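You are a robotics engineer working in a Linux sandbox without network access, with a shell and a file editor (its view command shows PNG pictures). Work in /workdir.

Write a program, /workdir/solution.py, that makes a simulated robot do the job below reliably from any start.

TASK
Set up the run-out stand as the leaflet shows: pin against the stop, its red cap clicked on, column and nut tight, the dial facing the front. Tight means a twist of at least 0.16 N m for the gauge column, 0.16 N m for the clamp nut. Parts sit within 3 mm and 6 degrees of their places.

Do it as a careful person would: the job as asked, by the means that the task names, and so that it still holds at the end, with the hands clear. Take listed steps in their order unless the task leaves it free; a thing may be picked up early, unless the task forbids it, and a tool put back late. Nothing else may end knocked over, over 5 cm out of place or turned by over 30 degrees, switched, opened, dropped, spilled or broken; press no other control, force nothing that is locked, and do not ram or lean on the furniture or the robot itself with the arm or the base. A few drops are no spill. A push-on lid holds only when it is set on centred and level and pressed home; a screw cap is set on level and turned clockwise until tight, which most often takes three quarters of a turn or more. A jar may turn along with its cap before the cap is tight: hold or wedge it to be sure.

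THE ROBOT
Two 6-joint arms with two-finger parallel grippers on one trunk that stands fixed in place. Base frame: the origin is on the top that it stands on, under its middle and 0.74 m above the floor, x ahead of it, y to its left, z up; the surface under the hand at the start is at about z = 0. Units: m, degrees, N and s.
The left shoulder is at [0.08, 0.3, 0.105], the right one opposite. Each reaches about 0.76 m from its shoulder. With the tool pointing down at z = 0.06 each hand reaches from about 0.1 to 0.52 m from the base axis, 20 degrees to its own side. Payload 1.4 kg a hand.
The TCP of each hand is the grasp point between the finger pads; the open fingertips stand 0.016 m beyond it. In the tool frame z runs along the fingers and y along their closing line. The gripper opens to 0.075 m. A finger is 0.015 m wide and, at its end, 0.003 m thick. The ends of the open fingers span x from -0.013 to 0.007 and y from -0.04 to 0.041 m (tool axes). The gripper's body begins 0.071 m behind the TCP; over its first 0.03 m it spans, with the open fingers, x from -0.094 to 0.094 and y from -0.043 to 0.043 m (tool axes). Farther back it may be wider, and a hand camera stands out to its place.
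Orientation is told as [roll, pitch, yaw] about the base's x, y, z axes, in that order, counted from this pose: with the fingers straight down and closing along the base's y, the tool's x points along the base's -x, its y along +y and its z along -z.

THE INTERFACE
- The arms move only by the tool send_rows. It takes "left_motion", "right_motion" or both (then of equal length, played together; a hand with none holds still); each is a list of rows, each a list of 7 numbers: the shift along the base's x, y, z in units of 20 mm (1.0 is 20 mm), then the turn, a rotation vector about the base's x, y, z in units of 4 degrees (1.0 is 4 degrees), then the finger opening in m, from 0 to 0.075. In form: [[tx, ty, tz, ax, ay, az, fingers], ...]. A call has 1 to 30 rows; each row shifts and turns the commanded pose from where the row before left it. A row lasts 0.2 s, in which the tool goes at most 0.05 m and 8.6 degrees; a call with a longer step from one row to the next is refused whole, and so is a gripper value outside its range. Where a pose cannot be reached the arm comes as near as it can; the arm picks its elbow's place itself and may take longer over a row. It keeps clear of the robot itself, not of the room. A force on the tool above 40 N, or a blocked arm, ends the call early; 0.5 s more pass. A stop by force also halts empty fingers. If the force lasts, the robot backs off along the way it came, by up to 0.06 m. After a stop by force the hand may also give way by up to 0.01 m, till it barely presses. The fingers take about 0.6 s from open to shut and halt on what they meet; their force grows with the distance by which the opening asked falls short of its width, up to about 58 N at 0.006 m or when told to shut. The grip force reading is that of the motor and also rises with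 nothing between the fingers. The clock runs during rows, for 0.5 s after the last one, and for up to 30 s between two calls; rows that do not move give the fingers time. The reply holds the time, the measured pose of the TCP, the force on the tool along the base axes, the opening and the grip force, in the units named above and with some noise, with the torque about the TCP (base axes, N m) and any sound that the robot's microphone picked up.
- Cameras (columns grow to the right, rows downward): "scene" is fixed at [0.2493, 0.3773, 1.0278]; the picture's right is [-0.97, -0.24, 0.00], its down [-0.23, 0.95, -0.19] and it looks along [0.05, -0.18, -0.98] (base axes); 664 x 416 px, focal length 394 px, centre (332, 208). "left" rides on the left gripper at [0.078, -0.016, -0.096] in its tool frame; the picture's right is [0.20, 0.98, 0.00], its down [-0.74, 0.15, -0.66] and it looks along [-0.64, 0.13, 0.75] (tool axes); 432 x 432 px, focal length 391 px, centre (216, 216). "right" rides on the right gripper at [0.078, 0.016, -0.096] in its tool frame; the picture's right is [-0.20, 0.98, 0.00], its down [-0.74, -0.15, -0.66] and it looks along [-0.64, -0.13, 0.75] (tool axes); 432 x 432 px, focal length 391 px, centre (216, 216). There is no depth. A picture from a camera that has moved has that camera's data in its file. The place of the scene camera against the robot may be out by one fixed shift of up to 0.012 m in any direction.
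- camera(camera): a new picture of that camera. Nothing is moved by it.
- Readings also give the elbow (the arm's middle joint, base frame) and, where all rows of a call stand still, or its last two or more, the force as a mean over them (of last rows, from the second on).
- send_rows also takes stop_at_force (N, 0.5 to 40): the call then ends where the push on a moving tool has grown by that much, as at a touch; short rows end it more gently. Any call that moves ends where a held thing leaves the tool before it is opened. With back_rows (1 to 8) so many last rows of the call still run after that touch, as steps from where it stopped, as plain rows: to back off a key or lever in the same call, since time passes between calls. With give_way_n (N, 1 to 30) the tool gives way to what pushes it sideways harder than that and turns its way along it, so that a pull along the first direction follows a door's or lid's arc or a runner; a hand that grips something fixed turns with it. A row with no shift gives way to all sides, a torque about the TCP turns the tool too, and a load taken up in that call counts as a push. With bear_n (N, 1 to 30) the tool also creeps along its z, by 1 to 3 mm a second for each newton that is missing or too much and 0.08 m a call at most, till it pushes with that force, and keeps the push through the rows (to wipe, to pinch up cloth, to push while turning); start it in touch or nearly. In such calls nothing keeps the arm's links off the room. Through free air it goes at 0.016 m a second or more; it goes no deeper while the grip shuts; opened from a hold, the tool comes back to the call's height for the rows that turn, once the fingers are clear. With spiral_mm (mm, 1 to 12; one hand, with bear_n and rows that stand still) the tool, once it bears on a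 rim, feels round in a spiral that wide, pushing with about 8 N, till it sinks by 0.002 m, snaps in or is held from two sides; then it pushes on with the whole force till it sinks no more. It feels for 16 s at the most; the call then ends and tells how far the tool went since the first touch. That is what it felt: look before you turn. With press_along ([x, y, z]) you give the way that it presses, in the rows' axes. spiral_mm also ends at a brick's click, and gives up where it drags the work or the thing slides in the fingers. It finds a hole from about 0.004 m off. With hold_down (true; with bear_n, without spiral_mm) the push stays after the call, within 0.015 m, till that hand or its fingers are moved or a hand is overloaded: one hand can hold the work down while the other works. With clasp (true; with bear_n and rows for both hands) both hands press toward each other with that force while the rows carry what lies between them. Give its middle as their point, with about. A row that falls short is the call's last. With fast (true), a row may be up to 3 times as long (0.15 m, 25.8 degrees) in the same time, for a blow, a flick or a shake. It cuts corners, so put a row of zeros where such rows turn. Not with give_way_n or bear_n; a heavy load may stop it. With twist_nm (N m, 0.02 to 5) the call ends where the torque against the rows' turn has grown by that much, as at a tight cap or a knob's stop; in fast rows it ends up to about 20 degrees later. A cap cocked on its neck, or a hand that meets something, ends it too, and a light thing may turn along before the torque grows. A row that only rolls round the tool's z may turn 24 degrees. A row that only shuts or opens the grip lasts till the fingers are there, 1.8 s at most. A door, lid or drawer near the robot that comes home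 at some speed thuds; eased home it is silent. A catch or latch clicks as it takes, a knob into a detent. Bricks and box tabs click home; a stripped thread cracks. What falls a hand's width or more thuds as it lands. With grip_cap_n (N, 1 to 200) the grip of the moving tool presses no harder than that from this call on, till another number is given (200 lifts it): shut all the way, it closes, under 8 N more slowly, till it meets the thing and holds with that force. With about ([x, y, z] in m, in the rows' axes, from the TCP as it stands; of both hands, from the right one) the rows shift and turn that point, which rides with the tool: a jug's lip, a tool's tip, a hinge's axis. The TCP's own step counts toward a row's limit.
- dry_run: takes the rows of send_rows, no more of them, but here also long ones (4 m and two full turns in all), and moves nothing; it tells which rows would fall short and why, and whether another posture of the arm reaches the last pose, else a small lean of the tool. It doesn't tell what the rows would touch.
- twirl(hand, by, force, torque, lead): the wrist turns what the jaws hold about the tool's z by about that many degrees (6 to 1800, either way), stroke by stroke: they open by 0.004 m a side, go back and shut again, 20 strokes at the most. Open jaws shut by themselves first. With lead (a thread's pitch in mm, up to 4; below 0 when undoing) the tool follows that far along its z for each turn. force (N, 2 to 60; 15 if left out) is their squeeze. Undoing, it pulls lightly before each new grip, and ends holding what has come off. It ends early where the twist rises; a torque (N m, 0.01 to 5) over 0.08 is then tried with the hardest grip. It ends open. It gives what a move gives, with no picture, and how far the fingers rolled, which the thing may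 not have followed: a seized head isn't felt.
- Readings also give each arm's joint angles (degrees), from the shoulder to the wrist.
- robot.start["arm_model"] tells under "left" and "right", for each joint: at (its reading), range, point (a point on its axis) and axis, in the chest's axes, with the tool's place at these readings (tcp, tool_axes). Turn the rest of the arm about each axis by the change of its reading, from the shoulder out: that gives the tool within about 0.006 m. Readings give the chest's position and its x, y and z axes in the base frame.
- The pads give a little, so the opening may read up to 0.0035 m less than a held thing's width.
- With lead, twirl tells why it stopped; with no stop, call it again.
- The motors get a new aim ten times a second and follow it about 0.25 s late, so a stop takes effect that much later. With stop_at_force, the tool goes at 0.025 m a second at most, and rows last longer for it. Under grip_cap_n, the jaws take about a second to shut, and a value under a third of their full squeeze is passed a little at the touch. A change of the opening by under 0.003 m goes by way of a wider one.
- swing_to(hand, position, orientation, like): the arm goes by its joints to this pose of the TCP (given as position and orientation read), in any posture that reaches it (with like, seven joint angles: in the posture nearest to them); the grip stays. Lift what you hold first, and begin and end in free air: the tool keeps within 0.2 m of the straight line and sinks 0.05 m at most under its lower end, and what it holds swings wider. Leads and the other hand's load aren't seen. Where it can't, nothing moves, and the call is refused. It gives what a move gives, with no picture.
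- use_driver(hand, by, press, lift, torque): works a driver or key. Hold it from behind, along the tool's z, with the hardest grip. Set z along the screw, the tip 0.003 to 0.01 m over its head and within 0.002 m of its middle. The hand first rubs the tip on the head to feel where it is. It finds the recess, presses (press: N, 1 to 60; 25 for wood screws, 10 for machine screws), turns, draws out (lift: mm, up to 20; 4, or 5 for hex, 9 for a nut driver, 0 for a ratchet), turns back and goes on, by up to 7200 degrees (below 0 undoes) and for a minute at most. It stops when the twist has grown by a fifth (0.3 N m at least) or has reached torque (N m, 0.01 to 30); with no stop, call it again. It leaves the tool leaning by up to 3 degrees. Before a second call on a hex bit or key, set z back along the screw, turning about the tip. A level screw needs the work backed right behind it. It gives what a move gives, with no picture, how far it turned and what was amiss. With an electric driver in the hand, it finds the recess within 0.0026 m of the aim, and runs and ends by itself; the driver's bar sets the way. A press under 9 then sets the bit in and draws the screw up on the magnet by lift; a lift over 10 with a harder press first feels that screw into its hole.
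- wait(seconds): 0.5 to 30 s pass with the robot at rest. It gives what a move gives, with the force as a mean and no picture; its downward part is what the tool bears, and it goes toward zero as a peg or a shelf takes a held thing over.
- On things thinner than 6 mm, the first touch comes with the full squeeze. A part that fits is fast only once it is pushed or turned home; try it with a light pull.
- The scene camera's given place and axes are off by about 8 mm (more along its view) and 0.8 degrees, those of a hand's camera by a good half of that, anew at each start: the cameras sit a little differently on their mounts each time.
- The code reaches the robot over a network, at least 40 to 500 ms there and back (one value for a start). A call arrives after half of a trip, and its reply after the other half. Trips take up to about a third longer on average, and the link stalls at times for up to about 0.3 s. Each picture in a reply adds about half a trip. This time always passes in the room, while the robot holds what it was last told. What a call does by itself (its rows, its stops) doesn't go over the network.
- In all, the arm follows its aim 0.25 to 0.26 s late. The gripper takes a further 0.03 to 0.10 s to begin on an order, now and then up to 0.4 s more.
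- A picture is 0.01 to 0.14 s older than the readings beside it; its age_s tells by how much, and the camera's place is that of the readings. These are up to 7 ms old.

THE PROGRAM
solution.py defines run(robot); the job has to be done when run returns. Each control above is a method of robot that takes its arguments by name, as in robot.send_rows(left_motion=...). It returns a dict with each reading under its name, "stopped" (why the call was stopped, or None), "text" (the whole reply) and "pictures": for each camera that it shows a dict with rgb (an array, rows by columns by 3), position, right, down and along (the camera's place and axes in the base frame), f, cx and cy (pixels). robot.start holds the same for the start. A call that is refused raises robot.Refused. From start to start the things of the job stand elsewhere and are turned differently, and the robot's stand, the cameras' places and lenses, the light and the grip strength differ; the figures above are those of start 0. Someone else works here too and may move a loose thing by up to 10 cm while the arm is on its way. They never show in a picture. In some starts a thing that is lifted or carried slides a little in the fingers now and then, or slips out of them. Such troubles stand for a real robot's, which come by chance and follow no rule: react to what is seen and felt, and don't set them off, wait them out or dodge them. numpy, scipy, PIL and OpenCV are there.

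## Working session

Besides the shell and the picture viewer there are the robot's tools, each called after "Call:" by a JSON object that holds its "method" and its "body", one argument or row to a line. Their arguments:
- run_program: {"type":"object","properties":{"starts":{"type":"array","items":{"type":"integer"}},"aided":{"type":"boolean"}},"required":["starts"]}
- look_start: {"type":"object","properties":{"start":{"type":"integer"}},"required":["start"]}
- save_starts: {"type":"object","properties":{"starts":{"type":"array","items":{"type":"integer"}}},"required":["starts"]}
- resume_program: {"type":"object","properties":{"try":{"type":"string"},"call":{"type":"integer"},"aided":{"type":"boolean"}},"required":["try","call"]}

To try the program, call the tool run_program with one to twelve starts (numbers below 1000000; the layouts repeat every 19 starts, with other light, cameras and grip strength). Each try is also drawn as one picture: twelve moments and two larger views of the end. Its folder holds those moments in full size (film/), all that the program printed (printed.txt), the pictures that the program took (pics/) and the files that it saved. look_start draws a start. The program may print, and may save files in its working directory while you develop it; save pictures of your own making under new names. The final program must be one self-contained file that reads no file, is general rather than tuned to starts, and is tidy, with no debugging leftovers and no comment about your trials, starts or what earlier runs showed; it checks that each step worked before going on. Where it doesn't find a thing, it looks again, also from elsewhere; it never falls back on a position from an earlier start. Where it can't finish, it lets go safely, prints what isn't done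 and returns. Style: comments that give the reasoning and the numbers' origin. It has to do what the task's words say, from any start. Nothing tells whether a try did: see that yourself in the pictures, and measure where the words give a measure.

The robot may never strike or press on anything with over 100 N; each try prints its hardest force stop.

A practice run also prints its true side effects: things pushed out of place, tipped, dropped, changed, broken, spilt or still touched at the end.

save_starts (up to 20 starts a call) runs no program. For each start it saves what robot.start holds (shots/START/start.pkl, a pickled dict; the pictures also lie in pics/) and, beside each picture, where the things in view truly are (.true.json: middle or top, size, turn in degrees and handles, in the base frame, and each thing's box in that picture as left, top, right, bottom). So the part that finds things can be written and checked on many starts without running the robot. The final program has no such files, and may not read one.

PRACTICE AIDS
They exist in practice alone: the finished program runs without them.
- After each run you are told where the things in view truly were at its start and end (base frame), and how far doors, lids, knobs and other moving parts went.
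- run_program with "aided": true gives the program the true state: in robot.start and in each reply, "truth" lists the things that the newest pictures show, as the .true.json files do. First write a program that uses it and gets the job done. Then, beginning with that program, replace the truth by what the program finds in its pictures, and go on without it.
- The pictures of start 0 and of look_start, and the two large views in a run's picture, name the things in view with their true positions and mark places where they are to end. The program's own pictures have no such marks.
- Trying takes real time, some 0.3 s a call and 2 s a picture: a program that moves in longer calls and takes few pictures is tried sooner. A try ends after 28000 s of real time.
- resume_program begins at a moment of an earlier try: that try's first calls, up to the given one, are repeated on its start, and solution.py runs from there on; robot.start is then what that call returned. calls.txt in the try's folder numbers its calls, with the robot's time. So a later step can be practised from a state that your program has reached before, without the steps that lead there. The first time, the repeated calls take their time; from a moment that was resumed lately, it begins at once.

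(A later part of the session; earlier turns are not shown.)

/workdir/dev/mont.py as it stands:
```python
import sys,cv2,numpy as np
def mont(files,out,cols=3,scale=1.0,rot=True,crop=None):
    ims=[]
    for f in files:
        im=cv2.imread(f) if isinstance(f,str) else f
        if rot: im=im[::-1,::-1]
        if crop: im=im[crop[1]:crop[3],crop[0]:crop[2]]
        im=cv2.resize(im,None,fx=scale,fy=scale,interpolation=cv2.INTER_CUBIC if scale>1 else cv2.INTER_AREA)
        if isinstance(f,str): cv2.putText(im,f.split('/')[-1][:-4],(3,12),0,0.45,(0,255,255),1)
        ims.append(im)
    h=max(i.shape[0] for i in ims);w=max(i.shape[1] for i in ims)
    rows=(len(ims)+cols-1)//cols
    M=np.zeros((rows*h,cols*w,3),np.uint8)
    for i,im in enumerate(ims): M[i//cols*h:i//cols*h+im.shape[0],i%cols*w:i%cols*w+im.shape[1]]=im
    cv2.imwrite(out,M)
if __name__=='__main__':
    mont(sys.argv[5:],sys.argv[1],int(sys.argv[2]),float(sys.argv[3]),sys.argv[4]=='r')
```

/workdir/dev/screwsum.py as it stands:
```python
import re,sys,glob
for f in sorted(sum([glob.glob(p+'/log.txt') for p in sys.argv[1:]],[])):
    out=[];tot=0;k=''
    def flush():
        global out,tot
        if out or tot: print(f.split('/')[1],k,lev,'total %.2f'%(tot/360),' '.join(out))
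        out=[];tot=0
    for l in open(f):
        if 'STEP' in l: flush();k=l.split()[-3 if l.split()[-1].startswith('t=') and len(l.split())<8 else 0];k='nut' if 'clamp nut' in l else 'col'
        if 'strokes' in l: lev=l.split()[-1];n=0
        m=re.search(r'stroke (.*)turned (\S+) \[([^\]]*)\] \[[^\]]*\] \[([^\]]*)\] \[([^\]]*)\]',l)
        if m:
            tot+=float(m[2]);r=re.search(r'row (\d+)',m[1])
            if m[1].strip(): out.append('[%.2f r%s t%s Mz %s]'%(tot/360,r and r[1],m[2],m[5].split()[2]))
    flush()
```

```bash
cd /workdir; grep -H END runs/032_start*/log.txt | cut -c1-260; python dev/screwsum.py 'runs/032_*'; grep -H leant runs/032_start*/log.txt | cut -c1-200
```

```text
runs/032_start22/log.txt:[2246] END [] t=1218 vee 0.6, vee 1.1, stop 0.4, pin 0.9, cap 1.0, column 1.3, sleeve 1.7, rod 1.0, arm 0.7/0/2, nut 0.7, dial 0.8/1/1
runs/032_start24/log.txt:[2285] END [] t=1287 vee 0.8, vee 0.6, stop 0.5, pin 0.8, cap 0.6, column 1.2, sleeve 1.0, rod 0.6, arm 0.9/0/2, nut 0.5, dial 0.7/1/1
runs/032_start27/log.txt:[2208] END [] t=1205 vee 0.6, vee 0.7, stop 0.5, pin 0.2, cap 1.1, column 1.2, sleeve 0.7, rod 0.4, arm 0.6/0/2, nut 0.4, dial 0.5/2/1
runs/032_start28/log.txt:[2742] END [] t=1641 vee 0.7, vee 1.0, stop 0.6, pin 0.5, cap 0.4, column 1.1, sleeve 0.7, rod 0.1, arm 0.9/-1/2, nut 0.3, dial 0.4/0/1
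runs/032_start29/log.txt:[2622] END [] t=1609 vee 0.8, vee 1.0, stop 0.9, pin 1.3, cap 0.4, column 1.5, sleeve 0.8, rod 0.9, arm 0.8/0/2, nut 1.1, dial 1.0/-1/0
runs/032_start31/log.txt:[2198] END [] t=1294 vee 0.5, vee 0.5, stop 0.2, pin 0.8, cap 1.0, column 1.6, sleeve 1.3, rod 0.7, arm 1.1/0/2, nut 1.2, dial 1.3/0/1
runs/032_start33/log.txt:[2686] END [] t=1612 vee 0.6, vee 0.5, stop 0.6, pin 0.7, cap 0.7, column 1.1, sleeve 0.7, rod 0.3, arm 0.8/0/2, nut 0.3, dial 1.4/0/2
runs/032_start34/log.txt:[3142] END [] t=2016 vee 0.4, vee 0.5, stop 0.1, pin 0.7, cap 1.0, column 1.1, sleeve 0.7, rod 0.8, arm 0.9/0/2, nut 0.3, dial 0.6/0/1
runs/032_start36/log.txt:[2451] END [] t=1404 vee 1.3, vee 1.1, stop 0.8, pin 1.6, cap 1.3, column 1.3, sleeve 0.8, rod 0.7, arm 0.6/0/2, nut 0.7, dial 1.0/0/1
runs/032_start37/log.txt:[1940] END ['gauge arm', 'clamp nut', 'dial gauge'] t=1125 vee 0.6, vee 0.9, stop 0.8, pin 0.8, cap 0.9, column 1.3, sleeve 0.9, rod 0.9
runs/032_start38/log.txt:[2766] END [] t=1764 vee 0.5, vee 0.7, stop 0.6, pin 1.0, cap 1.0, column 1.2, sleeve 0.8, rod 0.4, arm 0.6/0/2, nut 0.5, dial 0.6/0/0
runs/032_start39/log.txt:[2151] END [] t=1197 vee 0.5, vee 0.4, stop 0.7, pin 0.6, cap 0.9, column 1.1, sleeve 0.7, rod 0.4, arm 0.7/-1/2, nut 0.3, dial 1.1/-1/2
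032_start22 col 4.8 total 4.02 [3.98 r10 t56 Mz -0.2] [4.02 r3 t14 Mz -0.17]
032_start22 nut 4.4 total 5.27 [3.89 r10 t58 Mz 0.18] [5.26 r7 t32 Mz -0.33] [5.27 r3 t4 Mz -0.32]
032_start24 col 3.4 total 4.05 [4.00 r10 t60 Mz -0.15] [4.05 r4 t17 Mz -0.15]
032_start24 nut 5.2 total 5.26 [4.89 r9 t50 Mz -0.03] [5.25 r20 t129 Mz -0.14] [5.26 r3 t5 Mz -0.32]
032_start27 col 3.9 total 4.02 [3.98 r9 t54 Mz -0.22] [4.02 r3 t14 Mz -0.29]
032_start27 nut 5.2 total 5.24 [4.04 r12 t67 Mz -0.07] [5.22 r5 t24 Mz -0.32] [5.24 r3 t7 Mz -0.33]
032_start28 col 4.0 total 4.02 [4.00 r9 t51 Mz -0.14] [4.02 r3 t7 Mz -0.26]
032_start28 nut 4.8 total 5.26 [5.25 r23 t147 Mz -0.32] [5.26 r3 t4 Mz -0.33]
032_start29 col 4.5 total 0.48 
032_start29 col 4.0 total 4.01 [3.99 r11 t65 Mz -0.22] [4.01 r3 t4 Mz -0.26]
032_start29 nut 5.8 total 5.26 [5.25 r18 t116 Mz -0.31] [5.26 r3 t3 Mz -0.34]
032_start31 col 3.6 total 4.01 [4.00 r11 t66 Mz -0.17] [4.01 r3 t5 Mz -0.24]
032_start31 nut 3.6 total 5.29 [5.27 r12 t76 Mz -0.22] [5.29 r3 t8 Mz -0.32]
032_start33 col 3.7 total 4.01 [3.99 r9 t52 Mz -0.33] [4.01 r3 t8 Mz -0.34]
032_start33 nut 4.6 total 5.26 [5.23 r17 t108 Mz -0.26] [5.26 r3 t9 Mz -0.12] [5.26 r3 t2 Mz -0.22]
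032_start34 col 5.1 total 4.06 [4.04 r11 t68 Mz -0.15] [4.06 r3 t4 Mz -0.31]
032_start34 nut 5.6 total 5.26 [5.25 r22 t137 Mz 0.09] [5.26 r3 t2 Mz -0.34]
032_start36 col 3.7 total 4.03 [3.99 r10 t58 Mz -0.21] [4.03 r3 t14 Mz -0.2]
032_start36 nut 6.0 total 5.28 [4.48 r6 t25 Mz -0.11] [5.27 r20 t125 Mz -0.34] [5.28 r3 t3 Mz -0.26]
032_start37 col 2.6 total 4.03 [4.00 r9 t53 Mz -0.19] [4.03 r3 t10 Mz -0.22]
032_start38 col 3.4 total 4.00 [3.97 r3 t9 Mz -0.17] [4.00 r3 t11 Mz -0.24]
032_start38 nut 5.7 total 5.26 [4.14 r6 t25 Mz -0.02] [5.22 r17 t105 Mz -0.3] [5.25 r3 t8 Mz -0.07] [5.26 r3 t5 Mz -0.33]
032_start39 col 3.0 total 3.98 [3.96 r8 t49 Mz -0.2] [3.98 r3 t5 Mz -0.31]
032_start39 nut 5.2 total 5.26 [5.25 r13 t83 Mz -0.27] [5.26 r3 t4 Mz -0.3]
```

```bash
cd /workdir; ls runs/032_start37 | head -80; grep -n STEP runs/032_start37/log.txt | cut -c1-200
```

```text
calls.txt
d001_base_plate.jpg
d002_base_plate.jpg
d003_base_plate.jpg
d004_leaflet.jpg
d005_leaflet.jpg
d006_leaflet.jpg
d007_leaflet.jpg
d008_holder.jpg
d009_holder.jpg
d010_end_stop.jpg
d011_end_stop.jpg
d012_end_stop.jpg
d013_height_sleeve.jpg
d014_height_sleeve.jpg
d015_red_cap.jpg
d016_red_cap.jpg
d017_red_cap.jpg
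d018_gauge_arm.jpg
d019_gauge_arm.jpg
d020_vee_block.jpg
d021_vee_block.jpg
d022_vee_block.jpg
d023_vee_block.jpg
d024_vee_block.jpg
d025_vee_block.jpg
d026_gauge_column.jpg
d027_gauge_column.jpg
d028_clamp_nut.jpg
d029_clamp_nut.jpg
d030_clamp_nut.jpg
d031_test_pin.jpg
d032_test_pin.jpg
d033_test_pin.jpg
d034_dial_gauge.jpg
d035_dial_gauge.jpg
d036_dial_gauge.jpg
d037_guide_rod.jpg
d038_guide_rod.jpg
d039_guide_rod.jpg
d040_base_plate.jpg
d041_base_plate.jpg
d042_base_plate.jpg
d043_base_plate.jpg
d044_base_plate.jpg
d045_base_plate.jpg
d046_base_plate.jpg
d047_vee_block.jpg
d048_hold.jpg
d049_hold.jpg
d050_plate.jpg
d051_hold.jpg
d052_plate.jpg
d053_hold.jpg
d054_plate.jpg
d055_plate.jpg
d056_seat.jpg
d057_vee_block.jpg
d058_hold.jpg
d059_hold.jpg
d060_plate.jpg
d061_hold.jpg
d062_plate.jpg
d063_plate.jpg
d064_seat.jpg
d065_end_stop.jpg
d066_hold.jpg
d067_hold.jpg
d068_plate.jpg
d069_hold.jpg
d070_plate.jpg
d071_plate.jpg
d072_seat.jpg
d073_holder.jpg
d074_test_pin.jpg
d075_hold.jpg
d076_hold.jpg
d077_plate.jpg
d078_hold.jpg
d079_plate.jpg
73:[ 391] STEP 0 vee block  t=174
100:[ 459] STEP 1 vee block  t=221
126:[ 534] STEP 2 end stop  t=267
153:[ 607] STEP 3 test pin  t=311
186:[ 696] STEP 4 red cap  t=373
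231:[ 856] STEP 5 gauge column  t=477
269:[1196] STEP 6 height sleeve  t=672
319:[1348] STEP 7 guide rod  t=746
367:[1450] STEP 8 gauge arm  t=809
369:[1452] STEP 8 gauge arm no grip on the gauge arm is within reach t=809
371:[1453] STEP 8 gauge arm no grip on the gauge arm is within reach t=809
392:[1835] STEP 8 gauge arm no grip on the gauge arm is within reach t=1027
393:[1836] STEP 8 gauge arm the arm cannot get at the gauge arm t=1027
415:[1869] STEP 8 gauge arm no grip on the gauge arm is within reach t=1059
416:[1870] STEP 8 gauge arm the arm cannot get at the gauge arm t=1059
438:[1902] STEP 8 gauge arm no grip on the gauge arm is within reach t=1088
439:[1903] STEP 8 gauge arm the arm cannot get at the gauge arm t=1088
461:[1934] STEP 8 gauge arm no grip on the gauge arm is within reach t=1119
```

```bash
cd /workdir; sed -n 367,470p runs/032_start37/log.txt | cut -c1-220; ls runs/032_start37 | tail -70 | tr '\n' ' '
```

```text
[1450] STEP 8 gauge arm  t=809
[1450]  plan gauge arm direct inf
[1452] STEP 8 gauge arm no grip on the gauge arm is within reach t=809
[1452]  plan gauge arm direct inf
[1453] STEP 8 gauge arm no grip on the gauge arm is within reach t=809
[1464]   shove [110.2 192.5  -0. ] [  0.1  -0.2 153.4] [ 66.5 172.1  21.3] [-180.    0.  175.] [ 41.12 -20.61   0.  ] [125.8 189.   -0. ] [   0.1   -0.2 -178.6]
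[1465]   sight gauge arm score 0.01 len 204 [-2.14  1.87 -0.01  0.06 -0.01  0.09] 127
[1465]    fix [0. 0. 3.] False
[1485]  rank gauge arm 2 15 [] []
[1524]  rank gauge arm 5 15 [] []
[1536]  rank gauge arm 5 14 [] []
[1579]  rank gauge arm 3 40 [0.19, 0.15, 0.06] [ 39.4 206.9  36.2] [-47.   -7.1 139.3]
[1666]    no route [-91.  -5.  74.  99.   0.   0.]
[1786]  rank gauge arm 31 15 [0.61, 0.61, 0.49, 0.48] [727.7 206.2   9.4] [-8.2 74.9 64.7]
[1820]  rank gauge arm 2 16 [0.61, 0.61, 0.6, 0.6] [687.3 175.6  18. ] [122.2  85.8 167.6]
[1820]   found gauge arm [693. 181.  18.] TRUE [([0.029, 0.222, 0.008], 160.0, 0)] 128
[1820]   sight gauge arm score 0.69 len 172 [-0.9  -1.31  0.9  -0.08  0.12 -0.55] 129
[1820]   way round gauge arm -2.0
[1820]   way round gauge arm -2.0
[1827]   sight gauge arm score 0.16 len 177 [-5.23  1.76  3.76 -0.47 -0.55 -0.62] 130
[1827]   way round gauge arm -2.0
[1827]   way round gauge arm -2.0
[1834]   sight gauge arm score 0.18 len 29 [ 3.28 -2.37 -2.2   0.15  0.21  0.24] 131
[1834]   truly [([0.029, 0.222, 0.008], 160.0, 0)]
[1834]  plan gauge arm direct inf
[1835] STEP 8 gauge arm no grip on the gauge arm is within reach t=1027
[1836] STEP 8 gauge arm the arm cannot get at the gauge arm t=1027
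[1846]   plate score 0.82 len 1116 [ 0.38 -0.23 -1.02  0.29 -0.41 -0.21] 132
[1846]    tempered [ 0.25 -0.61 -0.86  0.11 -0.25 -0.07]
[1846]   seat vee block score 0.86 len 147 off 0.6 [-0.19 -0.2  -0.98 -1.35  0.24  0.17] 133
[1846]   plate score 0.82 len 1116 [ 0.38 -0.23 -1.02  0.29 -0.41 -0.21] 134
[1846]    tempered [ 0.25 -0.61 -0.86  0.11 -0.25 -0.07]
[1846]   seat vee block score 0.85 len 157 off 0.7 [ 0.23 -0.21 -1.11 -1.4  -0.18 -0.33] 135
[1847]   plate score 0.82 len 1116 [ 0.38 -0.23 -1.02  0.29 -0.41 -0.21] 136
[1847]    tempered [ 0.25 -0.61 -0.86  0.11 -0.25 -0.07]
[1847]   seat end stop score 0.91 len 114 off 1.0 [ 0.82  0.58 -0.06  0.67 -1.51  0.62] 137
[1847]   plate score 0.82 len 1116 [ 0.38 -0.23 -1.02  0.29 -0.41 -0.21] 138
[1847]    tempered [ 0.25 -0.61 -0.86  0.11 -0.25 -0.07]
[1847]   seat test pin score 0.96 len 98 off 0.2 [-0.17 -0.02  0.08  0.21 -0.14  0.  ] 139
[1854] doubtful [4]
[1860]   plate score 0.82 len 722 [ 0.5  -0.52 -2.04  0.19 -0.45 -0.11] 140
[1860]    tempered [ 0.41 -1.02 -1.84  0.04 -0.34 -0.02]
[1860]   seat red cap score 0.86 len 83 off 0.9 [ 0.05  0.02 -0.09  2.01 -1.8   0.02] 141
[1868]   plate score 0.81 len 983 [ 0.15 -1.31 -2.17 -0.14 -0.01  0.56] 142
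[1868]    tempered [ 0.47 -1.37 -2.01 -0.15 -0.07  0.49]
[1868]   seat red cap score 0.84 len 108 off 0.3 [ 0.18  0.09 -0.05 -0.52 -0.71  0.02] 143
[1868]   located red cap 2 [ 0.24  0.24 -0.11  1.06 -1.39  0.08] TRUE [-0.9 -0.2 -0.1]/-90/90 [-33.0, -151.0]
[1868]  plan gauge arm direct inf
[1869] STEP 8 gauge arm no grip on the gauge arm is within reach t=1059
[1870] STEP 8 gauge arm the arm cannot get at the gauge arm t=1059
[1877]   plate score 0.81 len 1121 [-0.6  -0.97 -1.09  0.26 -0.42  0.07] 144
[1877]    tempered [-0.72 -1.3  -0.99  0.09 -0.28  0.17]
[1877]   seat vee block score 0.84 len 150 off 0.7 [-0.34 -0.3  -1.13 -1.56  0.29  0.42] 145
[1878]   plate score 0.81 len 1121 [-0.6  -0.97 -1.09  0.26 -0.42  0.07] 146
[1878]    tempered [-0.72 -1.3  -0.99  0.09 -0.28  0.17]
[1878]   seat vee block score 0.85 len 155 off 0.8 [ 0.27 -0.27 -1.24 -1.62 -0.19 -0.35] 147
[1879]   plate score 0.81 len 1121 [-0.6  -0.97 -1.09  0.26 -0.42  0.07] 148
[1879]    tempered [-0.72 -1.3  -0.99  0.09 -0.28  0.17]
[1879]   seat end stop score 0.90 len 117 off 0.9 [ 0.66  0.48  0.05  0.68 -1.38  0.84] 149
[1880]   plate score 0.81 len 1121 [-0.6  -0.97 -1.09  0.26 -0.42  0.07] 150
[1880]    tempered [-0.72 -1.3  -0.99  0.09 -0.28  0.17]
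[1880]   seat test pin score 0.93 len 99 off 1.2 [-0.19 -0.04  0.86  0.5  -0.48 -0.  ] 151
[1887] doubtful [4]
[1893]   plate score 0.83 len 724 [ 1.09 -0.24 -2.09  0.22 -0.52 -0.19] 152
[1893]    tempered [ 0.99 -0.76 -1.89  0.06 -0.39 -0.09]
[1893]   seat red cap score 0.84 len 87 off 1.1 [ 0.05  0.01  0.09  2.41 -2.23  0.02] 153
[1900]   plate score 0.81 len 984 [ 0.32 -1.26 -2.29 -0.13 -0.05  0.51] 154
[1900]    tempered [ 0.63 -1.32 -2.13 -0.14 -0.1   0.44]
[1900]   seat red cap score 0.84 len 108 off 0.2 [ 0.17  0.1  -0.08 -0.22 -0.56 -0.02] 155
[1900]   located red cap 2 [ 0.19  0.21  0.04  1.46 -1.6   0.28] TRUE [-0.9 -0.2 -0.1]/-90/90 [-33.0, -151.0]
[1900]  plan gauge arm direct inf
[1902] STEP 8 gauge arm no grip on the gauge arm is within reach t=1088
[1903] STEP 8 gauge arm the arm cannot get at the gauge arm t=1088
[1909]   plate score 0.82 len 1116 [-0.59 -1.12 -1.14  0.28 -0.41  0.09] 156
[1909]    tempered [-0.7  -1.41 -1.08  0.1  -0.28  0.19]
[1909]   seat vee block score 0.83 len 148 off 0.8 [-0.33 -0.35 -1.2  -1.69  0.14  0.54] 157
[1910]   plate score 0.82 len 1116 [-0.59 -1.12 -1.14  0.28 -0.41  0.09] 158
[1910]    tempered [-0.7  -1.41 -1.08  0.1  -0.28  0.19]
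[1910]   seat vee block score 0.85 len 155 off 0.7 [ 0.1  -0.23 -1.15 -1.47  0.11 -0.3 ] 159
[1910]   plate score 0.82 len 1116 [-0.59 -1.12 -1.14  0.28 -0.41  0.09] 160
[1910]    tempered [-0.7  -1.41 -1.08  0.1  -0.28  0.19]
[1910]   seat end stop score 0.90 len 112 off 0.9 [ 0.4   0.3  -0.07  0.44 -1.18  1.06] 161
[1911]   plate score 0.82 len 1116 [-0.59 -1.12 -1.14  0.28 -0.41  0.09] 162
[1911]    tempered [-0.7  -1.41 -1.08  0.1  -0.28  0.19]
[1911]   seat test pin score 0.91 len 98 off 0.8 [-0.2  -0.1  -0.85  0.06 -0.02 -0.  ] 163
[1918] doubtful [4]
[1924]   plate score 0.82 len 717 [-0.29 -1.06 -2.12  0.23 -0.51  0.1 ] 164
[1924]    tempered [-0.38 -1.52 -1.96  0.05 -0.39  0.16]
[1924]   seat red cap score 0.85 len 83 off 0.8 [ 0.08  0.   -0.08  1.83 -1.63 -0.02] 165
[1932]   plate score 0.81 len 995 [ 1.3  -0.3  -2.63 -0.16 -0.09  0.27] 166
[1932]    tempered [ 1.59 -0.37 -2.48 -0.17 -0.15  0.21]
[1932]   seat red cap score 0.84 len 108 off 0.1 [ 0.13  0.15 -0.09  0.11 -0.33 -0.02] 167
[1932]   located red cap 2 [ 0.23  0.23 -0.1   1.19 -1.15 -0.13] TRUE [-0.9 -0.2 -0.1]/-90/90 [-33.0, -151.0]
[1932]  plan gauge arm direct inf
[1934] STEP 8 gauge arm no grip on the gauge arm is within reach t=1119
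[1940] END ['gauge arm', 'clamp nut', 'dial gauge'] t=1125 vee 0.6, vee 0.9, stop 0.8, pin 0.8, cap 0.9, column 1.3, sleeve 0.9, rod 0.9
d124_plate.jpg d125_plate.jpg d126_seat.jpg d127_gauge_arm.jpg d128_gauge_arm.jpg d129_gauge_arm.jpg d130_gauge_arm.jpg d131_gauge_arm.jpg d132_plate.jpg d133_seat.jpg d134_plate.jpg d135_seat.jpg d136_plate.jpg d137_seat.jpg d138_plate.jpg d139_seat.jpg d140_plate.jpg d141_seat.jpg d142_plate.jpg d143_seat.jpg d144_plate.jpg d145_seat.jpg d146_plate.jpg d147_seat.jpg d148_plate.jpg d149_seat.jpg d150_plate.jpg d151_seat.jpg d152_plate.jpg d153_seat.jpg d154_plate.jpg d155_seat.jpg d156_plate.jpg d157_seat.jpg d158_plate.jpg d159_seat.jpg d160_plate.jpg d161_seat.jpg d162_plate.jpg d163_seat.jpg d164_plate.jpg d165_seat.jpg d166_plate.jpg d167_seat.jpg film film.png log.txt lost_131.pkl pics printed.txt solution.py state_00_0.pkl state_01_0.pkl state_02_0.pkl state_03_0.pkl state_04_0.pkl state_05_0.pkl state_06_0.pkl state_07_0.pkl state_08_0.pkl state_08_1.pkl state_08_2.pkl state_08_3.pkl state_08_4.pkl state_08_5.pkl state_08_6.pkl state_08_7.pkl state_08_8.pkl state_08_9.pkl tap.pkl 
```

```bash
cd /workdir; sed -n 1,200p src/h_fitter.py
```

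```text
# ---------------------------------------------------------------- picking up and fitting

BACK = at(0, 0, -45)        # from here the camera sees a part just beyond the fingertips
PLAY = 0.02                 # how much wider than a part the fingers come to it
HOVER = 0.014               # the gap at which a part is first held over its place


def leeway(kind, seat):
    """The covariance of where a fitted part may be."""
    swing = carried(at(0, -STUD) @ seat)[:, 5] * 3 * DEG * (kind in SWINGING)
    return in_axes(doubt(1 + 2.5 * kind.way, 2), seat[:3, :3]) + np.outer(swing, swing)


def give(kind):
    """How far off a fitted part may look. Those in a socket can only lean a little, or else stand 6 mm too high."""
    return 0.003 if kind in (VEE, STOP, ROD, SLEEVE) else 0.002


class Planner:
    """Finds grips that serve at both ends of a carry, and rests for a change of grip where there are none."""
    REGRIP = 5.0        # the cost of one more carry

    def __init__(self, bench, thing, grips):
        self.bench, self.thing, self.kind, self.grips = bench, thing, thing.kind, grips
        self.poses, self.widths, self.liking = map(np.array, zip(*grips))
        self.space = functools.cache(lambda gap: bench.space(min(gap, OPEN), False, [thing]))

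    def access(self, place, play, through=True):
        """For each grip and each turn of the part, what it costs to have the hand on it at a place.

        With through, the way in and out counts too, and whether the camera sees the part from there.
        """
        poses = place.pose @ self.kind.turns @ self.poses[:, None]
        costs, out = np.full(poses.shape[:2], np.inf), (place.depth + HOVER) * place.way
        level = 0.75 if self.kind is ARM else 0.6       # how far the closing line may be from level, as a sine
        for width in set(self.widths):
            space = self.space(width + play)
            ok = (self.widths == width)[:, None] & (poses[..., 2, 2] < 0.1) & (abs(poses[..., 2, 1]) < level)
            costs[ok] = space.cost(poses[ok][:, None])
            ok &= costs < np.inf
            if through and ok.any():
                T, survey = poses[ok], self.bench.survey
                costs[ok] += space.cost(np.stack([shifted(T, out / 2), shifted(T, out), T @ at(0, 0, -22), T @ BACK], 1))
                costs[ok] += 1.5 * space.obstacles.hides(T[:, :3, 3], (T @ BACK @ survey.mount)[:, :3, 3])
                costs[ok] += 0.3 * abs(survey.motor_joints(T)[:, 4:]).sum(1)
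        return costs

    def seating(self, goal):
        """The same for the part's final place; what is screwed on needs room for a long clockwise stroke."""
        costs = self.access(goal, PLAY / 2)
        if self.kind in SCREWED:
            free = self.access(goal, PLAY, False) < 2
            run = np.cumprod([np.roll(free, steps, 1) for steps in range(12)], 0).sum(0)
            costs += np.where(run > 3, 0.7 * (12 - run), np.inf)
        return costs

    def releases(self, rest):
        """The poses in which a part may be let go to come to a rest: just so, a little higher, or leaning."""
        if rest.depth or rest.ends is not None:
            return [rest]
        pose = rest.pose
        places = [rest, rest._replace(pose=shifted(pose, 0.004 * Z), cost=rest.cost + 4, ends=pose)]
        points, middle = apply(pose, np.concatenate(self.kind.shape.corners)), apply(pose, self.kind.balance)
        base = points[points[:, 2] < 0.0015]
        for side in np.r_[pose[:3, :3].T, -pose[:3, :3].T] if len(base) else ():
            edge = base[(base @ side).argmax()]
            reach = (edge - middle) @ side
            # It stays 12 degrees short of tipping over that edge, and its middle falls 2 cm at the most.
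            lean = min(np.arctan2(reach, middle[2]) / DEG - 12, np.arctan2(0.02, reach) / DEG, 45)
            if abs(side[2]) < 0.1 and lean > 8:
                R = about(unit(np.cross(Z, side)), lean)
                leaning = frame(R, edge - R @ edge) @ pose
                lift = -apply(leaning, np.concatenate(self.kind.shape.corners))[:, 2].min()
                places.append(Place(shifted(leaning, lift * Z), cost=rest.cost + 4, ends=pose))
        return places

    def rests(self, setting, loosely):
        """The rests from which the part can get to its place, each at the cost of that.

        With them come the costs of each grip for the next leg. Loosely counts on more than the exact rests.
        """
        rests = self.bench.rests(self.thing)
        holds = np.array([self.access(rest, PLAY).min(1) for rest in rests]).reshape(len(rests), len(self.grips))
        takes, puts = holds + 0.5 * self.liking + self.REGRIP, holds + np.array([rest.cost for rest in rests])[:, None]
        onward, eased = (takes + setting).min(1), set()
        for _ in range(5):      # rests from which the place is reached in one leg, in two, and so on
            for i in [i for i in np.argsort(onward + 50 * np.isin(range(len(rests)), list(eased))) if onward[i] < np.inf][:14 * loosely]:
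                if i not in eased:
                    puts[i] = np.min([self.access(place, PLAY / 2).min(1) + place.cost for place in self.releases(rests[i])], 0)
                    eased.add(i)
            leg = (puts + onward[:, None]).min(0, initial=np.inf)
            onward = np.minimum(onward, (takes + leg).min(1))
        return [rest._replace(cost=rest.cost + cost) for rest, cost in zip(rests, onward) if cost < np.inf], leg

    def setting(self, goal):
        return self.seating(goal).min(1) + self.liking

    def first_leg(self, start, goal):
        """The rests to choose from if the part cannot go straight to its place, and the picks that get it there.

        A pick is a grip, a turn of the part as it lies, and the fingers' play; the best comes first.
        """
        plays, setting = (PLAY, 0.35 * PLAY), self.setting(goal)
        taking = np.array([self.access(start, play) + 3 * (play < PLAY) for play in plays])
        least, rests, leg = taking.min((0, 2)), [], setting
        for loosely, fair in (False, self.REGRIP + 3), (True, 6 * self.REGRIP):
            if (least + leg).min() > fair and least.min() < np.inf:
                places, costs = self.rests(setting, loosely)
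                if (least + costs + 0.5 * self.liking).min() < (least + leg).min():
                    rests, leg = places, costs + 0.5 * self.liking
        log(' plan', self.kind.name, 'direct %.1f' % (least + setting).min(), *(['via %.1f' % (least + leg).min(), len(rests)] if rests else []))  #dbg
        if (least + leg).min() == np.inf:       # from somewhere else it may go better
            rests, leg = None, self.liking
        total = taking + leg[:, None]
        order = zip(*np.unravel_index(np.argsort(total, None)[:40], total.shape))
        return rests, [(self.grips[g], self.kind.turns[i], plays[p]) for p, g, i in order if total[p, g, i] < np.inf]

    def pushed(self, point, way):
        """The poses that the part passes on the table while a fingertip takes a point of it along a way."""
        poses, step = [self.bench.pose(self.thing)], way / 6
        for _ in range(6):
            middle = apply(poses[-1], self.kind.balance)
            lever = (apply(poses[-1] @ inv(poses[0]), point) - middle) * [1, 1, 0]
            # The table's friction resists a turn as if it acted at some 0.6 of the part's radius.
            spin = np.cross(lever, step) / (lever @ lever + (0.6 * self.kind.radius) ** 2)
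            poses.append(frame(turn(spin), middle + step - np.cross(spin, lever)) @ shifted(poses[-1], -middle))
        return poses

    def shoves(self):
        """Pushes that open up grips, the surest first: the tool's first and last pose, and where the part ends."""
        bench, shape, pose = self.bench, self.kind.shape, self.bench.pose(self.thing)
        points, middle = shape_balls(shape, pose)[:, :3], apply(pose, self.kind.balance)
        floor, around, beside, options = max(0, points[:, 2].min()), bench.space(0), self.space(0), []
        points[:, 2] = np.maximum(points[:, 2], floor + 0.012)      # so that what it lies on counts as no obstacle
        along = unit(max(pose[:3, :3].T, key=lambda axis: np.ptp(points[:, :2] @ axis[:2])) * [1, 1, 0])
        tips = np.array([frame(about(Z, bearing(middle - bench.hand.arm.foot)) @ about(Y, -lean) @ about(Z, roll) @ DOWN)
                         for roll in range(-90, 91, 30) for lean in (0, 20, 40)]) @ at(0, 0, -FINGER[0, 0])
        for heading, end, length in itertools.product(range(0, 360, 30), (-0.35, 0, 0.35), (0.02, 0.035, 0.05)):
            way = about(Z, heading) @ along
            ray = middle + end * np.ptp(points @ along) * along - np.arange(0.1, 0, -0.001)[:, None] * way
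            gaps = shape.distance(apply(inv(pose), ray))
            i = (gaps < 0.001).argmax()
            first = shifted(tips, [*(ray[i] - 0.014 * way)[:2], np.clip(middle[2], floor + 0.006, floor + 0.009)])
            last = shifted(first, (0.011 + length) * way)
            costs = around.cost(np.stack([first @ BACK, first @ at(0, 0, -20), first], 1), 0.004)
            costs += beside.cost(np.stack([(first + last) / 2, last, last @ BACK], 1), 0.004)
            if i < 4 or costs.min() == np.inf:
                continue
            # The fingertip may meet it 4 mm to either side, and slides along a face that it meets at a slant.
            tracks = [self.pushed(ray[i] + side * np.cross(Z, way), length * way) for side in (-0.004, 0.004)]
            room = [beside.obstacles.distance(apply(T @ inv(pose), points)).min() for track in tracks for T in track]
            if min(room) > min(room[0], 0.003) - 0.001:
                grips = min(np.exp(-self.access(Place(track[-1]), PLAY).min(1) / 3).sum() for track in tracks)
                costs += 30 * length - 2 * np.log(min(grips, 6) + 0.001) + 6 * (1 - (gaps[i - 4] - gaps[i]) / 0.004)
                options += [(costs[j], first[j], last[j], between(tracks[0][-1], tracks[1][-1], 0.5)) for j in np.argsort(costs)[:4]]
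        return [option[1:] for option in sorted(options, key=lambda option: option[0])[:60] if option[0] < np.inf]


class Fitter:
    """Takes a part from where it is to its place."""
    PITCH = 0.00125         # of the M8 threads
    TWIST = {COLUMN: 0.25, NUT: 0.3}    # well over what is asked; on the column's shaft the pads slip at about 0.3
    STROKE = 204            # degrees that the 30 rows of one call turn

    def __init__(self, bench):
        self.bench, self.hand, self.survey = bench, bench.hand, bench.survey
        self.looked_for = None      # the part that a search has just found; a fainter match will do for it
        self.first_hold = None      # how the part lay in the fingers as they closed, or in its clearest picture since
        self.clearest = None        # that picture, and the match in it
        self.exit = None            # the straight way out of the tight place that the hand is in
        self.capped = False         # once the cap has clicked on, a pull at it would take the pin along

    def withdraw(self):
        exit, self.exit = self.exit, None
        if exit is not None:
            self.hand.line(exit, 0.006)
        self.hand.resume()

    def grasp(self, thing, picks, out):
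        """Close the fingers on a part, by the first of the picks that the arm can get to."""
        bench, hand = self.bench, self.hand
        bench.watch()
        for grip, turn, play in picks:
            T, gap = bench.pose(thing) @ turn @ grip.pose, min(OPEN, grip.width + play)
            space, hand.opening = bench.space(max(gap, hand.gap)), gap
            if space.go(T @ BACK, then=[shifted(T, out), T]):
                break
        else:
            raise Cornered(thing)
        log(' pick', thing.kind.name, show(grip.pose), (hand.q / DEG).round())  #dbg
        just_found, self.looked_for = thing is self.looked_for, None
        least = bench.GOOD - 0.05 if just_found else bench.SURE
        for _ in range(3):
            view = hand.look()
            if bench.sunk(thing) and any(bench.sight(view, holder) for holder in bench.loose(HOLDER)):
                least = bench.FAINT     # upright steel mirrors the mat, but the holder tells where it is
            view = bench.unexplained(view, thing)
            match = bench.sight(view, thing, least) or bench.sight(view, thing, bench.SURE, 7)
```

```bash
cd /workdir; python dev/mont.py tmp/m.png 3 1 0 runs/032_start37/d018_gauge_arm.jpg runs/032_start37/d127_gauge_arm.jpg runs/032_start37/d128_gauge_arm.jpg runs/032_start37/d129_gauge_arm.jpg runs/032_start37/d130_gauge_arm.jpg runs/032_start37/d131_gauge_arm.jpg; ls runs/032_start37/film runs/032_start37/pics | head -40; sed -n 200,470p src/h_fitter.py
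```

```text
runs/032_start37/film:
00_0s.png
01_44s.png
02_126s.png
03_204s.png
04_282s.png
05_377s.png
06_579s.png
07_690s.png
08_809s.png
09_901s.png
10_1060s.png
11_1126s.png

runs/032_start37/pics:
000_left.json
000_left.png
000_right.json
000_right.png
000_scene.json
000_scene.png
004_scene.json
004_scene.png
007_left.json
007_left.png
009_left.json
009_left.png
011_left.json
011_left.png
015_left.json
015_left.png
018_left.json
018_left.png
022_left.json
022_left.png
025_left.json
025_left.png
029_left.json
029_left.png
032_left.json
            match = bench.sight(view, thing, least) or bench.sight(view, thing, bench.SURE, 7)
            if not match and not (just_found and bench.hidden(view, thing)):
                raise Missing(thing)
            pose = (self.survey.camera(view.q) @ match.pose if match else bench.pose(thing)) @ turn
            T = pose @ grip.pose
            if np.linalg.norm((T @ BACK)[:3, 3] - hand.tool[:3, 3]) < 0.008:
                break
            hand.line(T @ BACK)
        bench.watch(view)
        self.exit = T @ BACK
        hand.line(shifted(T @ at(0, 0, -5), 0.005 * Z))
        hand.settle(shifted(T, 0.004 * Z), within=0.0008)       # leaning fingertips would wedge on the mat
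        hand.line(T, 0.002)
        hold = inv(hand.tool) @ pose
        self.close(thing, grip.width)
        log('  gripped', hand.gap, hand.reply[hand.side + '_grip_force'], six(offset(inv(grip.pose), hold)))  #dbg
        # The pads centre the part and square it up, but leave it as it was in their own plane.
        slid = offset(np.eye(4), hold @ grip.pose) * [1, 0, 1, 0, 1, 0]
        bench.held, self.clearest = thing, None
        bench.hold = self.first_hold = nudge(np.eye(4), slid) @ inv(grip.pose)
        self.exit = shifted(T, out)

    def close(self, thing, width):
        """Shut the fingers, and make sure by their opening that the part is between them."""
        hand, gap = self.hand, self.hand.opening
        hand.grip(0)
        if not -0.005 < hand.gap - width < 0.002:
            log('  closed on', hand.gap)  #dbg
            hand.grip(gap)
            raise Missing(thing)
        hand.width = width

    def open(self, play=PLAY / 2):
        """Take the push off and let go; the map then has the part where the fingers had it."""
        bench, hand = self.bench, self.hand
        tool, width, hand.width = hand.tool, hand.width, None
        hand.line(tool)
        hand.grip(width + play)
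        bench.enter(bench.held, tool @ bench.hold, doubt(1.5, 1.5))
        bench.held, self.exit = None, tool @ BACK

    def draw_out(self, depth):
        """Lift the held part out of the holder; if it jams and takes the holder along, put both back."""
        hand, gripped, name = self.hand, self.hand.tool, self.bench.held.kind.name
        for rise in 0.012, depth + HOVER:
            hand.line(shifted(gripped, rise * Z), 0.006)
            log('  drawn %.0f' % (rise / MM), hand.force, hand.moment)  #dbg
            if np.linalg.norm(hand.moment[:2]) > 0.22:      # the holder hangs off-centre with 0.4 N m
                hand.line(gripped, 0.003)
                self.open()
                hand.barred.append(hand.q)
                raise Setback('the %s jams in the holder' % name)

    def check_hold(self, view):
        """See how the part lies in the fingers now; it may have slid between the pads, most likely downward."""
        bench, hold, (earlier, clearest) = self.bench, self.first_hold, self.clearest or (None, None)
        kind, screens, expected = bench.held.kind, bench.screens(view, [bench.held]), inv(self.survey.mount) @ hold
        down = carried(hold) @ np.r_[self.hand.tool[2, :3] * [MM, 0, MM], 0, 0, 0]
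        roll = carried(at(0, 0, -DIAL_HUB))[:, 4] * DEG * (kind is DIAL)        # held by its rim, it turns like a wheel

        def misleads(match):
            # A part that merely looks a little larger or smaller in this light has not moved toward the camera.
            if view.apart(kind.shape, best.pose, match.pose) < 0.001:
                return True
            # If it has not moved, a better pose suits the earlier picture too; else it fits the edges of what lies behind.
            return (earlier and view.unmoved(earlier, kind.shape, expected, match.pose, screens)
                    and earlier.pull(match.pose, earlier.trace(kind.shape, match.pose), 2).score < clearest.score - 0.03)

        # It may be held as it was, have slid, have turned or, if it is long and smooth, have run through lengthwise.
        by_its_top, best, slid = kind is ROD and hold[2, 2] < -0.5, None, False
        runs = (-12, 12, -24, 24) * (kind in (PIN, ROD) and not by_its_top)
        guesses = [(0, 1.2, 1, 1), (0, 2.5, 1.2, 4), (0, 2.5, 7, 7)] + [(run, 3.5, 4, 1) for run in runs]
        for run, mm, degrees, sunk in guesses:
            spread = carried(hold) @ doubt([mm, 0.4, mm], [0.7, degrees, 0.7]) @ carried(hold).T
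            spread += np.outer(down, down) * sunk ** 2 + np.outer(roll, roll) * degrees ** 2
            if mm < 2 and earlier:      # what is hidden now is taken from the earlier picture
                spread = np.linalg.inv(np.linalg.inv(spread) + 0.3 * clearest.H)
            match = view.match(kind.shape, expected @ at(0, 0, run), spread, screens, 5)
            if match and match.score > (best.score + (0.15 if run else 0.06) if best else bench.FAINT):
                if not (best and misleads(match)):
                    best, bench.hold, slid = match, self.survey.mount @ match.pose, mm > 2
        if best and (slid or not earlier or best.score * best.length > clearest.score * clearest.length):
            self.first_hold, self.clearest = bench.hold, (view, best)
        if best and by_its_top:
            self.find_rod_end(view, best.pose)
            best = best._replace(pose=inv(self.survey.mount) @ bench.hold)  #dbg
        if best: log('  hold', 'score %.2f len %d' % (best.score, best.length), six(offset(np.eye(4), bench.hold @ inv(hold))), 'SLID' * slid, 'tilt %.1f z %.1f' % (angle((self.survey.camera(view.q) @ best.pose)[:3, 2], Z), apply(self.survey.camera(view.q) @ best.pose, kind.middle)[2] / MM), [(t[2], round(t[0][2] / MM)) for t in true(kind) or []], snap('hold', view, [(kind.shape, best.pose)]))  #dbg
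        if not best:
            log('  hold NOT SEEN', snap('hold', view, [(kind.shape, expected)]))  #dbg
            self.hand.grip(0)       # a new reading of the opening tells whether it is gone

    def find_rod_end(self, view, seen):
        """The held rod's outline hardly tells how far it has run through the fingers, but its chamfer does.

        From the fingertips up, that is the first edge across the smooth side.
        """
        bench = self.bench
        heights = np.arange(apply(inv(bench.hold), FINGER[0, 0] * MM * Z)[2] / MM - 2, 120, 0.5)
        spokes = np.array([about(Z, bearing(inv(seen)[:3, 3]) + side)[:, 0] for side in range(-30, 31, 10)])
        row = view.first_step(apply(seen, MM * (5 * spokes + heights[:, None, None] * Z)))
        log('   rod end', row is not None and '%.1f' % (heights[row] - 92.3))  #dbg
        if row is not None and abs(heights[row] - 92.3) > 2.5:
            bench.hold = self.first_hold = bench.hold @ at(0, 0, heights[row] - 92.3)
            self.clearest = None

    def plate_here(self, view, but=()):
        """The plate's pose as this very picture has it, so that what is left of the arm's errors cancels."""
        bench, parts = self.bench, [thing for thing in self.bench.fitted() if thing.kind not in but]
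        stand, screens = bench.stand(parts), bench.screens(view, [bench.plate, *parts])
        expected, covariance = self.survey.expect(view.q, bench.plate.key)
        spread = 2 * covariance + doubt([0.7, 0.7, 0.3], 0.1)
        match = view.match(stand, expected, spread, screens)
        if match: log('  plate', 'score %.2f len %d' % (match.score, match.length), six(offset(expected, match.pose)), snap('plate', view, [(stand, match.pose)] + ([(bench.held.kind.shape, inv(self.survey.mount) @ bench.hold)] if bench.held else [])))  #dbg
        if not match or match.length < 60:      # too little of it is in view to tell
            return bench.pose(bench.plate)
        if match.score < bench.SURE:            # it may have been pushed along
            pushed = doubt([5, 5, 0.3], [0.1, 0.1, 2])
            wide = view.match(stand, expected, covariance + pushed, screens)
            if wide and wide.score > max(bench.SURE, match.score + 0.12):
                log('  plate shifted', 'score %.2f' % wide.score, six(offset(expected, wide.pose)))  #dbg
                bench.enter(bench.plate, bench.pose(bench.plate), pushed)
                self.survey.add(bench.plate.key, view.q, wide)
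                return bench.pose(bench.plate)
            if match.score < bench.FAINT:
                raise Missing(bench.plate)
        # Neighbouring edge points err alike, so where they tell little, as of the tilt, the arm knows better.
        H, b = 0.05 * match.H, 0.05 * (match.b + match.H @ offset(expected, match.pose))
        log('   tempered', six(np.linalg.solve(H + np.linalg.inv(spread), b)))  #dbg
        return self.survey.camera(view.q) @ nudge(expected, np.linalg.solve(H + np.linalg.inv(spread), b))

    def bring(self, places, final=False):
        """Carry the held part to just before the best of some places; gives that place and the part's turn."""
        bench, kind = self.bench, self.bench.held.kind
        bench.watch()
        planner = Planner(bench, bench.held, [Grip(inv(bench.hold), self.hand.width, 0)])
        places = places if final else [place for rest in places for place in planner.releases(rest)]
        costs = [(planner.seating(place) if final else planner.access(place, PLAY / 2))[0] + place.cost for place in places]
        costs = np.reshape(costs, (len(places), len(kind.turns)))
        for i, j in zip(*np.unravel_index(np.argsort(costs, None)[:6], costs.shape)):
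            place, home = places[i], places[i].pose @ kind.turns[j] @ inv(bench.hold)
            if costs[i, j] < np.inf and bench.space().go(shifted(home, (place.depth + HOVER) * place.way), 0.016, [home]):
                return place, kind.turns[j]
        raise Setback('the arm cannot bring the %s to its place' % kind.name)

    def slide(self, home, way, depth=0, force=0, enough=0.001):
        """Take the part to a tool pose by short steps, till it stops following; gives how far it stays short.

        If that is more than enough, a push that grows up to the force takes it on.
        """
        hand, tip = self.hand, self.bench.hold[:3, 3]

        def short():
            return (apply(hand.tool, tip) - apply(home, tip)) @ way

        def note(tag):  #dbg
            miss = apply(hand.tool, tip) - apply(home, tip); log('     slide', tag, 'short %.1f' % (short() / MM), ((miss - way * short()) / MM).round(1), six(difference(hand.tool, home))[3:].round(1), hand.force)  #dbg
        level, push, hand.snapped = short(), 5, False
        while level > -0.002 and short() - level < 0.002:       # that much trailing is a push of 7 N at the most
            before, level = level, level - (0.005 if 0.007 < level < depth - 0.005 else 0.002)
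            hand.line(shifted(home, level * way), 0.0025, shifted(home, before * way))
            note('level %.1f' % (level / MM))  #dbg
        while push <= force and short() > enough and not hand.snapped and np.linalg.norm(hand.force) < 30:
            before = short()
            hand.press(shifted(home, before * way), tip, -push * way)
            note('push %d' % push)  #dbg
            push += 5 * (before - short() < 0.001)
        return short()

    def set_down(self, rests):
        """Lay the held part on the handiest of some rests or, failing that, on the table in any way that it can."""
        bench, hand, thing = self.bench, self.hand, self.bench.held
        place, turn = self.bring([*rests, *bench.makeshift_rests()])
        log('  set down', show(place.pose), place.ends is not None, 'cost %.0f' % place.cost)  #dbg
        if place.depth:
            self.insert(inv(bench.pose(bench.plate)) @ place.pose)
        else:
            home = place.pose @ turn @ inv(bench.hold)
            self.check_hold(hand.look())
            # A part that has slid a little goes down as the hand is; it rights itself.
            lowest = [apply(pose, np.concatenate(thing.kind.shape.corners))[:, 2].min() for pose in (place.pose, home @ bench.hold)]
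            home = shifted(home, (lowest[0] - lowest[1]) * Z)
            self.exit = shifted(home, HOVER * Z)
            hand.settle(shifted(home, 0.004 * Z), within=0.001)
            self.slide(home, Z)
        self.open()
        lying = (place.pose if place.ends is None else place.ends) @ turn
        shift = apply(bench.pose(thing), thing.kind.middle) - apply(place.pose @ turn, thing.kind.middle)
        bench.enter(thing, shifted(lying, shift * [1, 1, 0]), doubt(2, 1.5) if place.ends is None else doubt(4, 4))
        self.withdraw()

    def shove(self, thing):
        """With the shut fingertips, push a part that the fingers cannot get round out into the open."""
        bench, hand = self.bench, self.hand
        for first, last, lying in Planner(bench, thing, thing.kind.grips).shoves():
            space, hand.opening = bench.space(), 0
            if space.go(first @ BACK, then=[last, first]):
                log('  shove', show(bench.pose(thing)), show(first), (last - first)[:3, 3] / MM, show(lying))  #dbg
                self.exit, view, middle = first @ BACK, hand.look(), apply(bench.pose(thing), thing.kind.middle)
                match = bench.sight(view, thing, off=4)     # with the arm folded so far, the map is some mm out
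                fix = apply(self.survey.camera(view.q) @ match.pose, thing.kind.middle) - middle if match else 0.003 * Z
                first, last = shifted(first, fix), shifted(last, fix)
                log('   fix', fix / MM, bool(match))  #dbg
                hand.line(shifted(first, 0.003 * Z), 0.004)
                hand.settle(first, within=0.001, tries=2)
                with contextlib.suppress(Setback):      # as far as it will go
                    hand.line(last, 0.003, stop_at_force=25)
                bench.enter(thing, lying, doubt(10, 10))
                self.exit = shifted(hand.tool @ BACK, 0.008 * unit(first[:3, 3] - last[:3, 3]))
                return self.withdraw()
        raise Setback('the arm cannot get at the ' + thing.kind.name)

    def line_up(self, seat, gap):
        """Hold the part at a gap before its place, by sight; gives the tool's pose at home and the way out."""
        bench, hand, kind = self.bench, self.hand, self.bench.held.kind
        for _ in range(5):
            view = hand.look()
            self.check_hold(view)
            plate = self.plate_here(view)
            home, way = plate @ seat @ inv(bench.hold), plate[:3, :3] @ kind.way
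            near = shifted(home, gap * way)
            miss = difference(hand.tool @ bench.hold, near @ bench.hold)
            log('  miss', six(miss))  #dbg
            if np.linalg.norm(miss[3:]) > 12 * DEG or not bench.space(loaded=False).cost(np.array([[near]]))[0] < np.inf:
                raise Setback('the %s has turned in the fingers' % kind.name)
            hand.settle(near, bench.hold[:3, 3])
            if np.linalg.norm(miss[:3]) < 0.0015:
                break
        return home, way

    def insert(self, seat):
        """Put the held part into its place, or onto the start of its thread; gives the tool's pose at home."""
        bench, hand, kind = self.bench, self.hand, self.bench.held.kind
        enough = kind.depth + 0.001 if kind in SCREWED else 0.0015      # a thread begins up to 7 mm before the seat

        def seen_short():       # a part that is pushed hard may slide in the fingers, so their pose does not tell
            self.check_hold(hand.look())
            return (hand.tool @ bench.hold - pose)[:3, 3] @ way

        for attempt in range(4):
            home, way = self.line_up(seat, kind.depth + 0.004)
            self.exit, pose = shifted(home, (kind.depth + 0.008) * way), home @ bench.hold
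            short = self.slide(home, way, kind.depth, 15, enough)
            if short > enough:
                short = seen_short()
            if short > max(enough, 0.004) and attempt % 2:      # sight has failed twice: feel for the hole
                hand.line(hand.tool)
                hand.send([hand.aim] * 3, bear_n=10, spiral_mm=3, press_along=(-way).tolist())
                home = shifted(hand.tool, -((hand.tool @ bench.hold - pose)[:3, 3] @ way) * way)
                self.slide(home, way, kind.depth, 15, enough)
                short = seen_short()
            log('  insert', kind.name, attempt, 'short %.1f' % (short / MM), hand.snapped)  #dbg
            if short < enough + 0.0005:
                return pose @ inv(bench.hold)
            hand.line(hand.tool)
            self.exit = shifted(hand.tool, max(0.004, kind.depth + 0.008 - short) * way)
            self.withdraw()
        raise Setback('the %s does not go into its place' % kind.name)

    def click_on(self, seat):
        """Push the cap over the pin's end until it snaps.

        The camera looks down on it and so tells its height worst; that is tried out in steps of the chamfer's width.
        """
        hand, depth = self.hand, CAP.depth
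        for steps in (0, 1, -1), (-2, 2, 0, -3):
            seen, way = self.line_up(seat, depth + 0.004)
            for step in steps:
                home = shifted(seen, (0.0007 + 0.0025 * step) * Z)      # the hand sinks a little as it advances
                self.exit = shifted(home, (depth + 0.008) * way)
                hand.settle(shifted(home, (depth + 0.003) * way), self.bench.hold[:3, 3])
                # A hard push against the pin's face would only lever the stop out of its socket.
```

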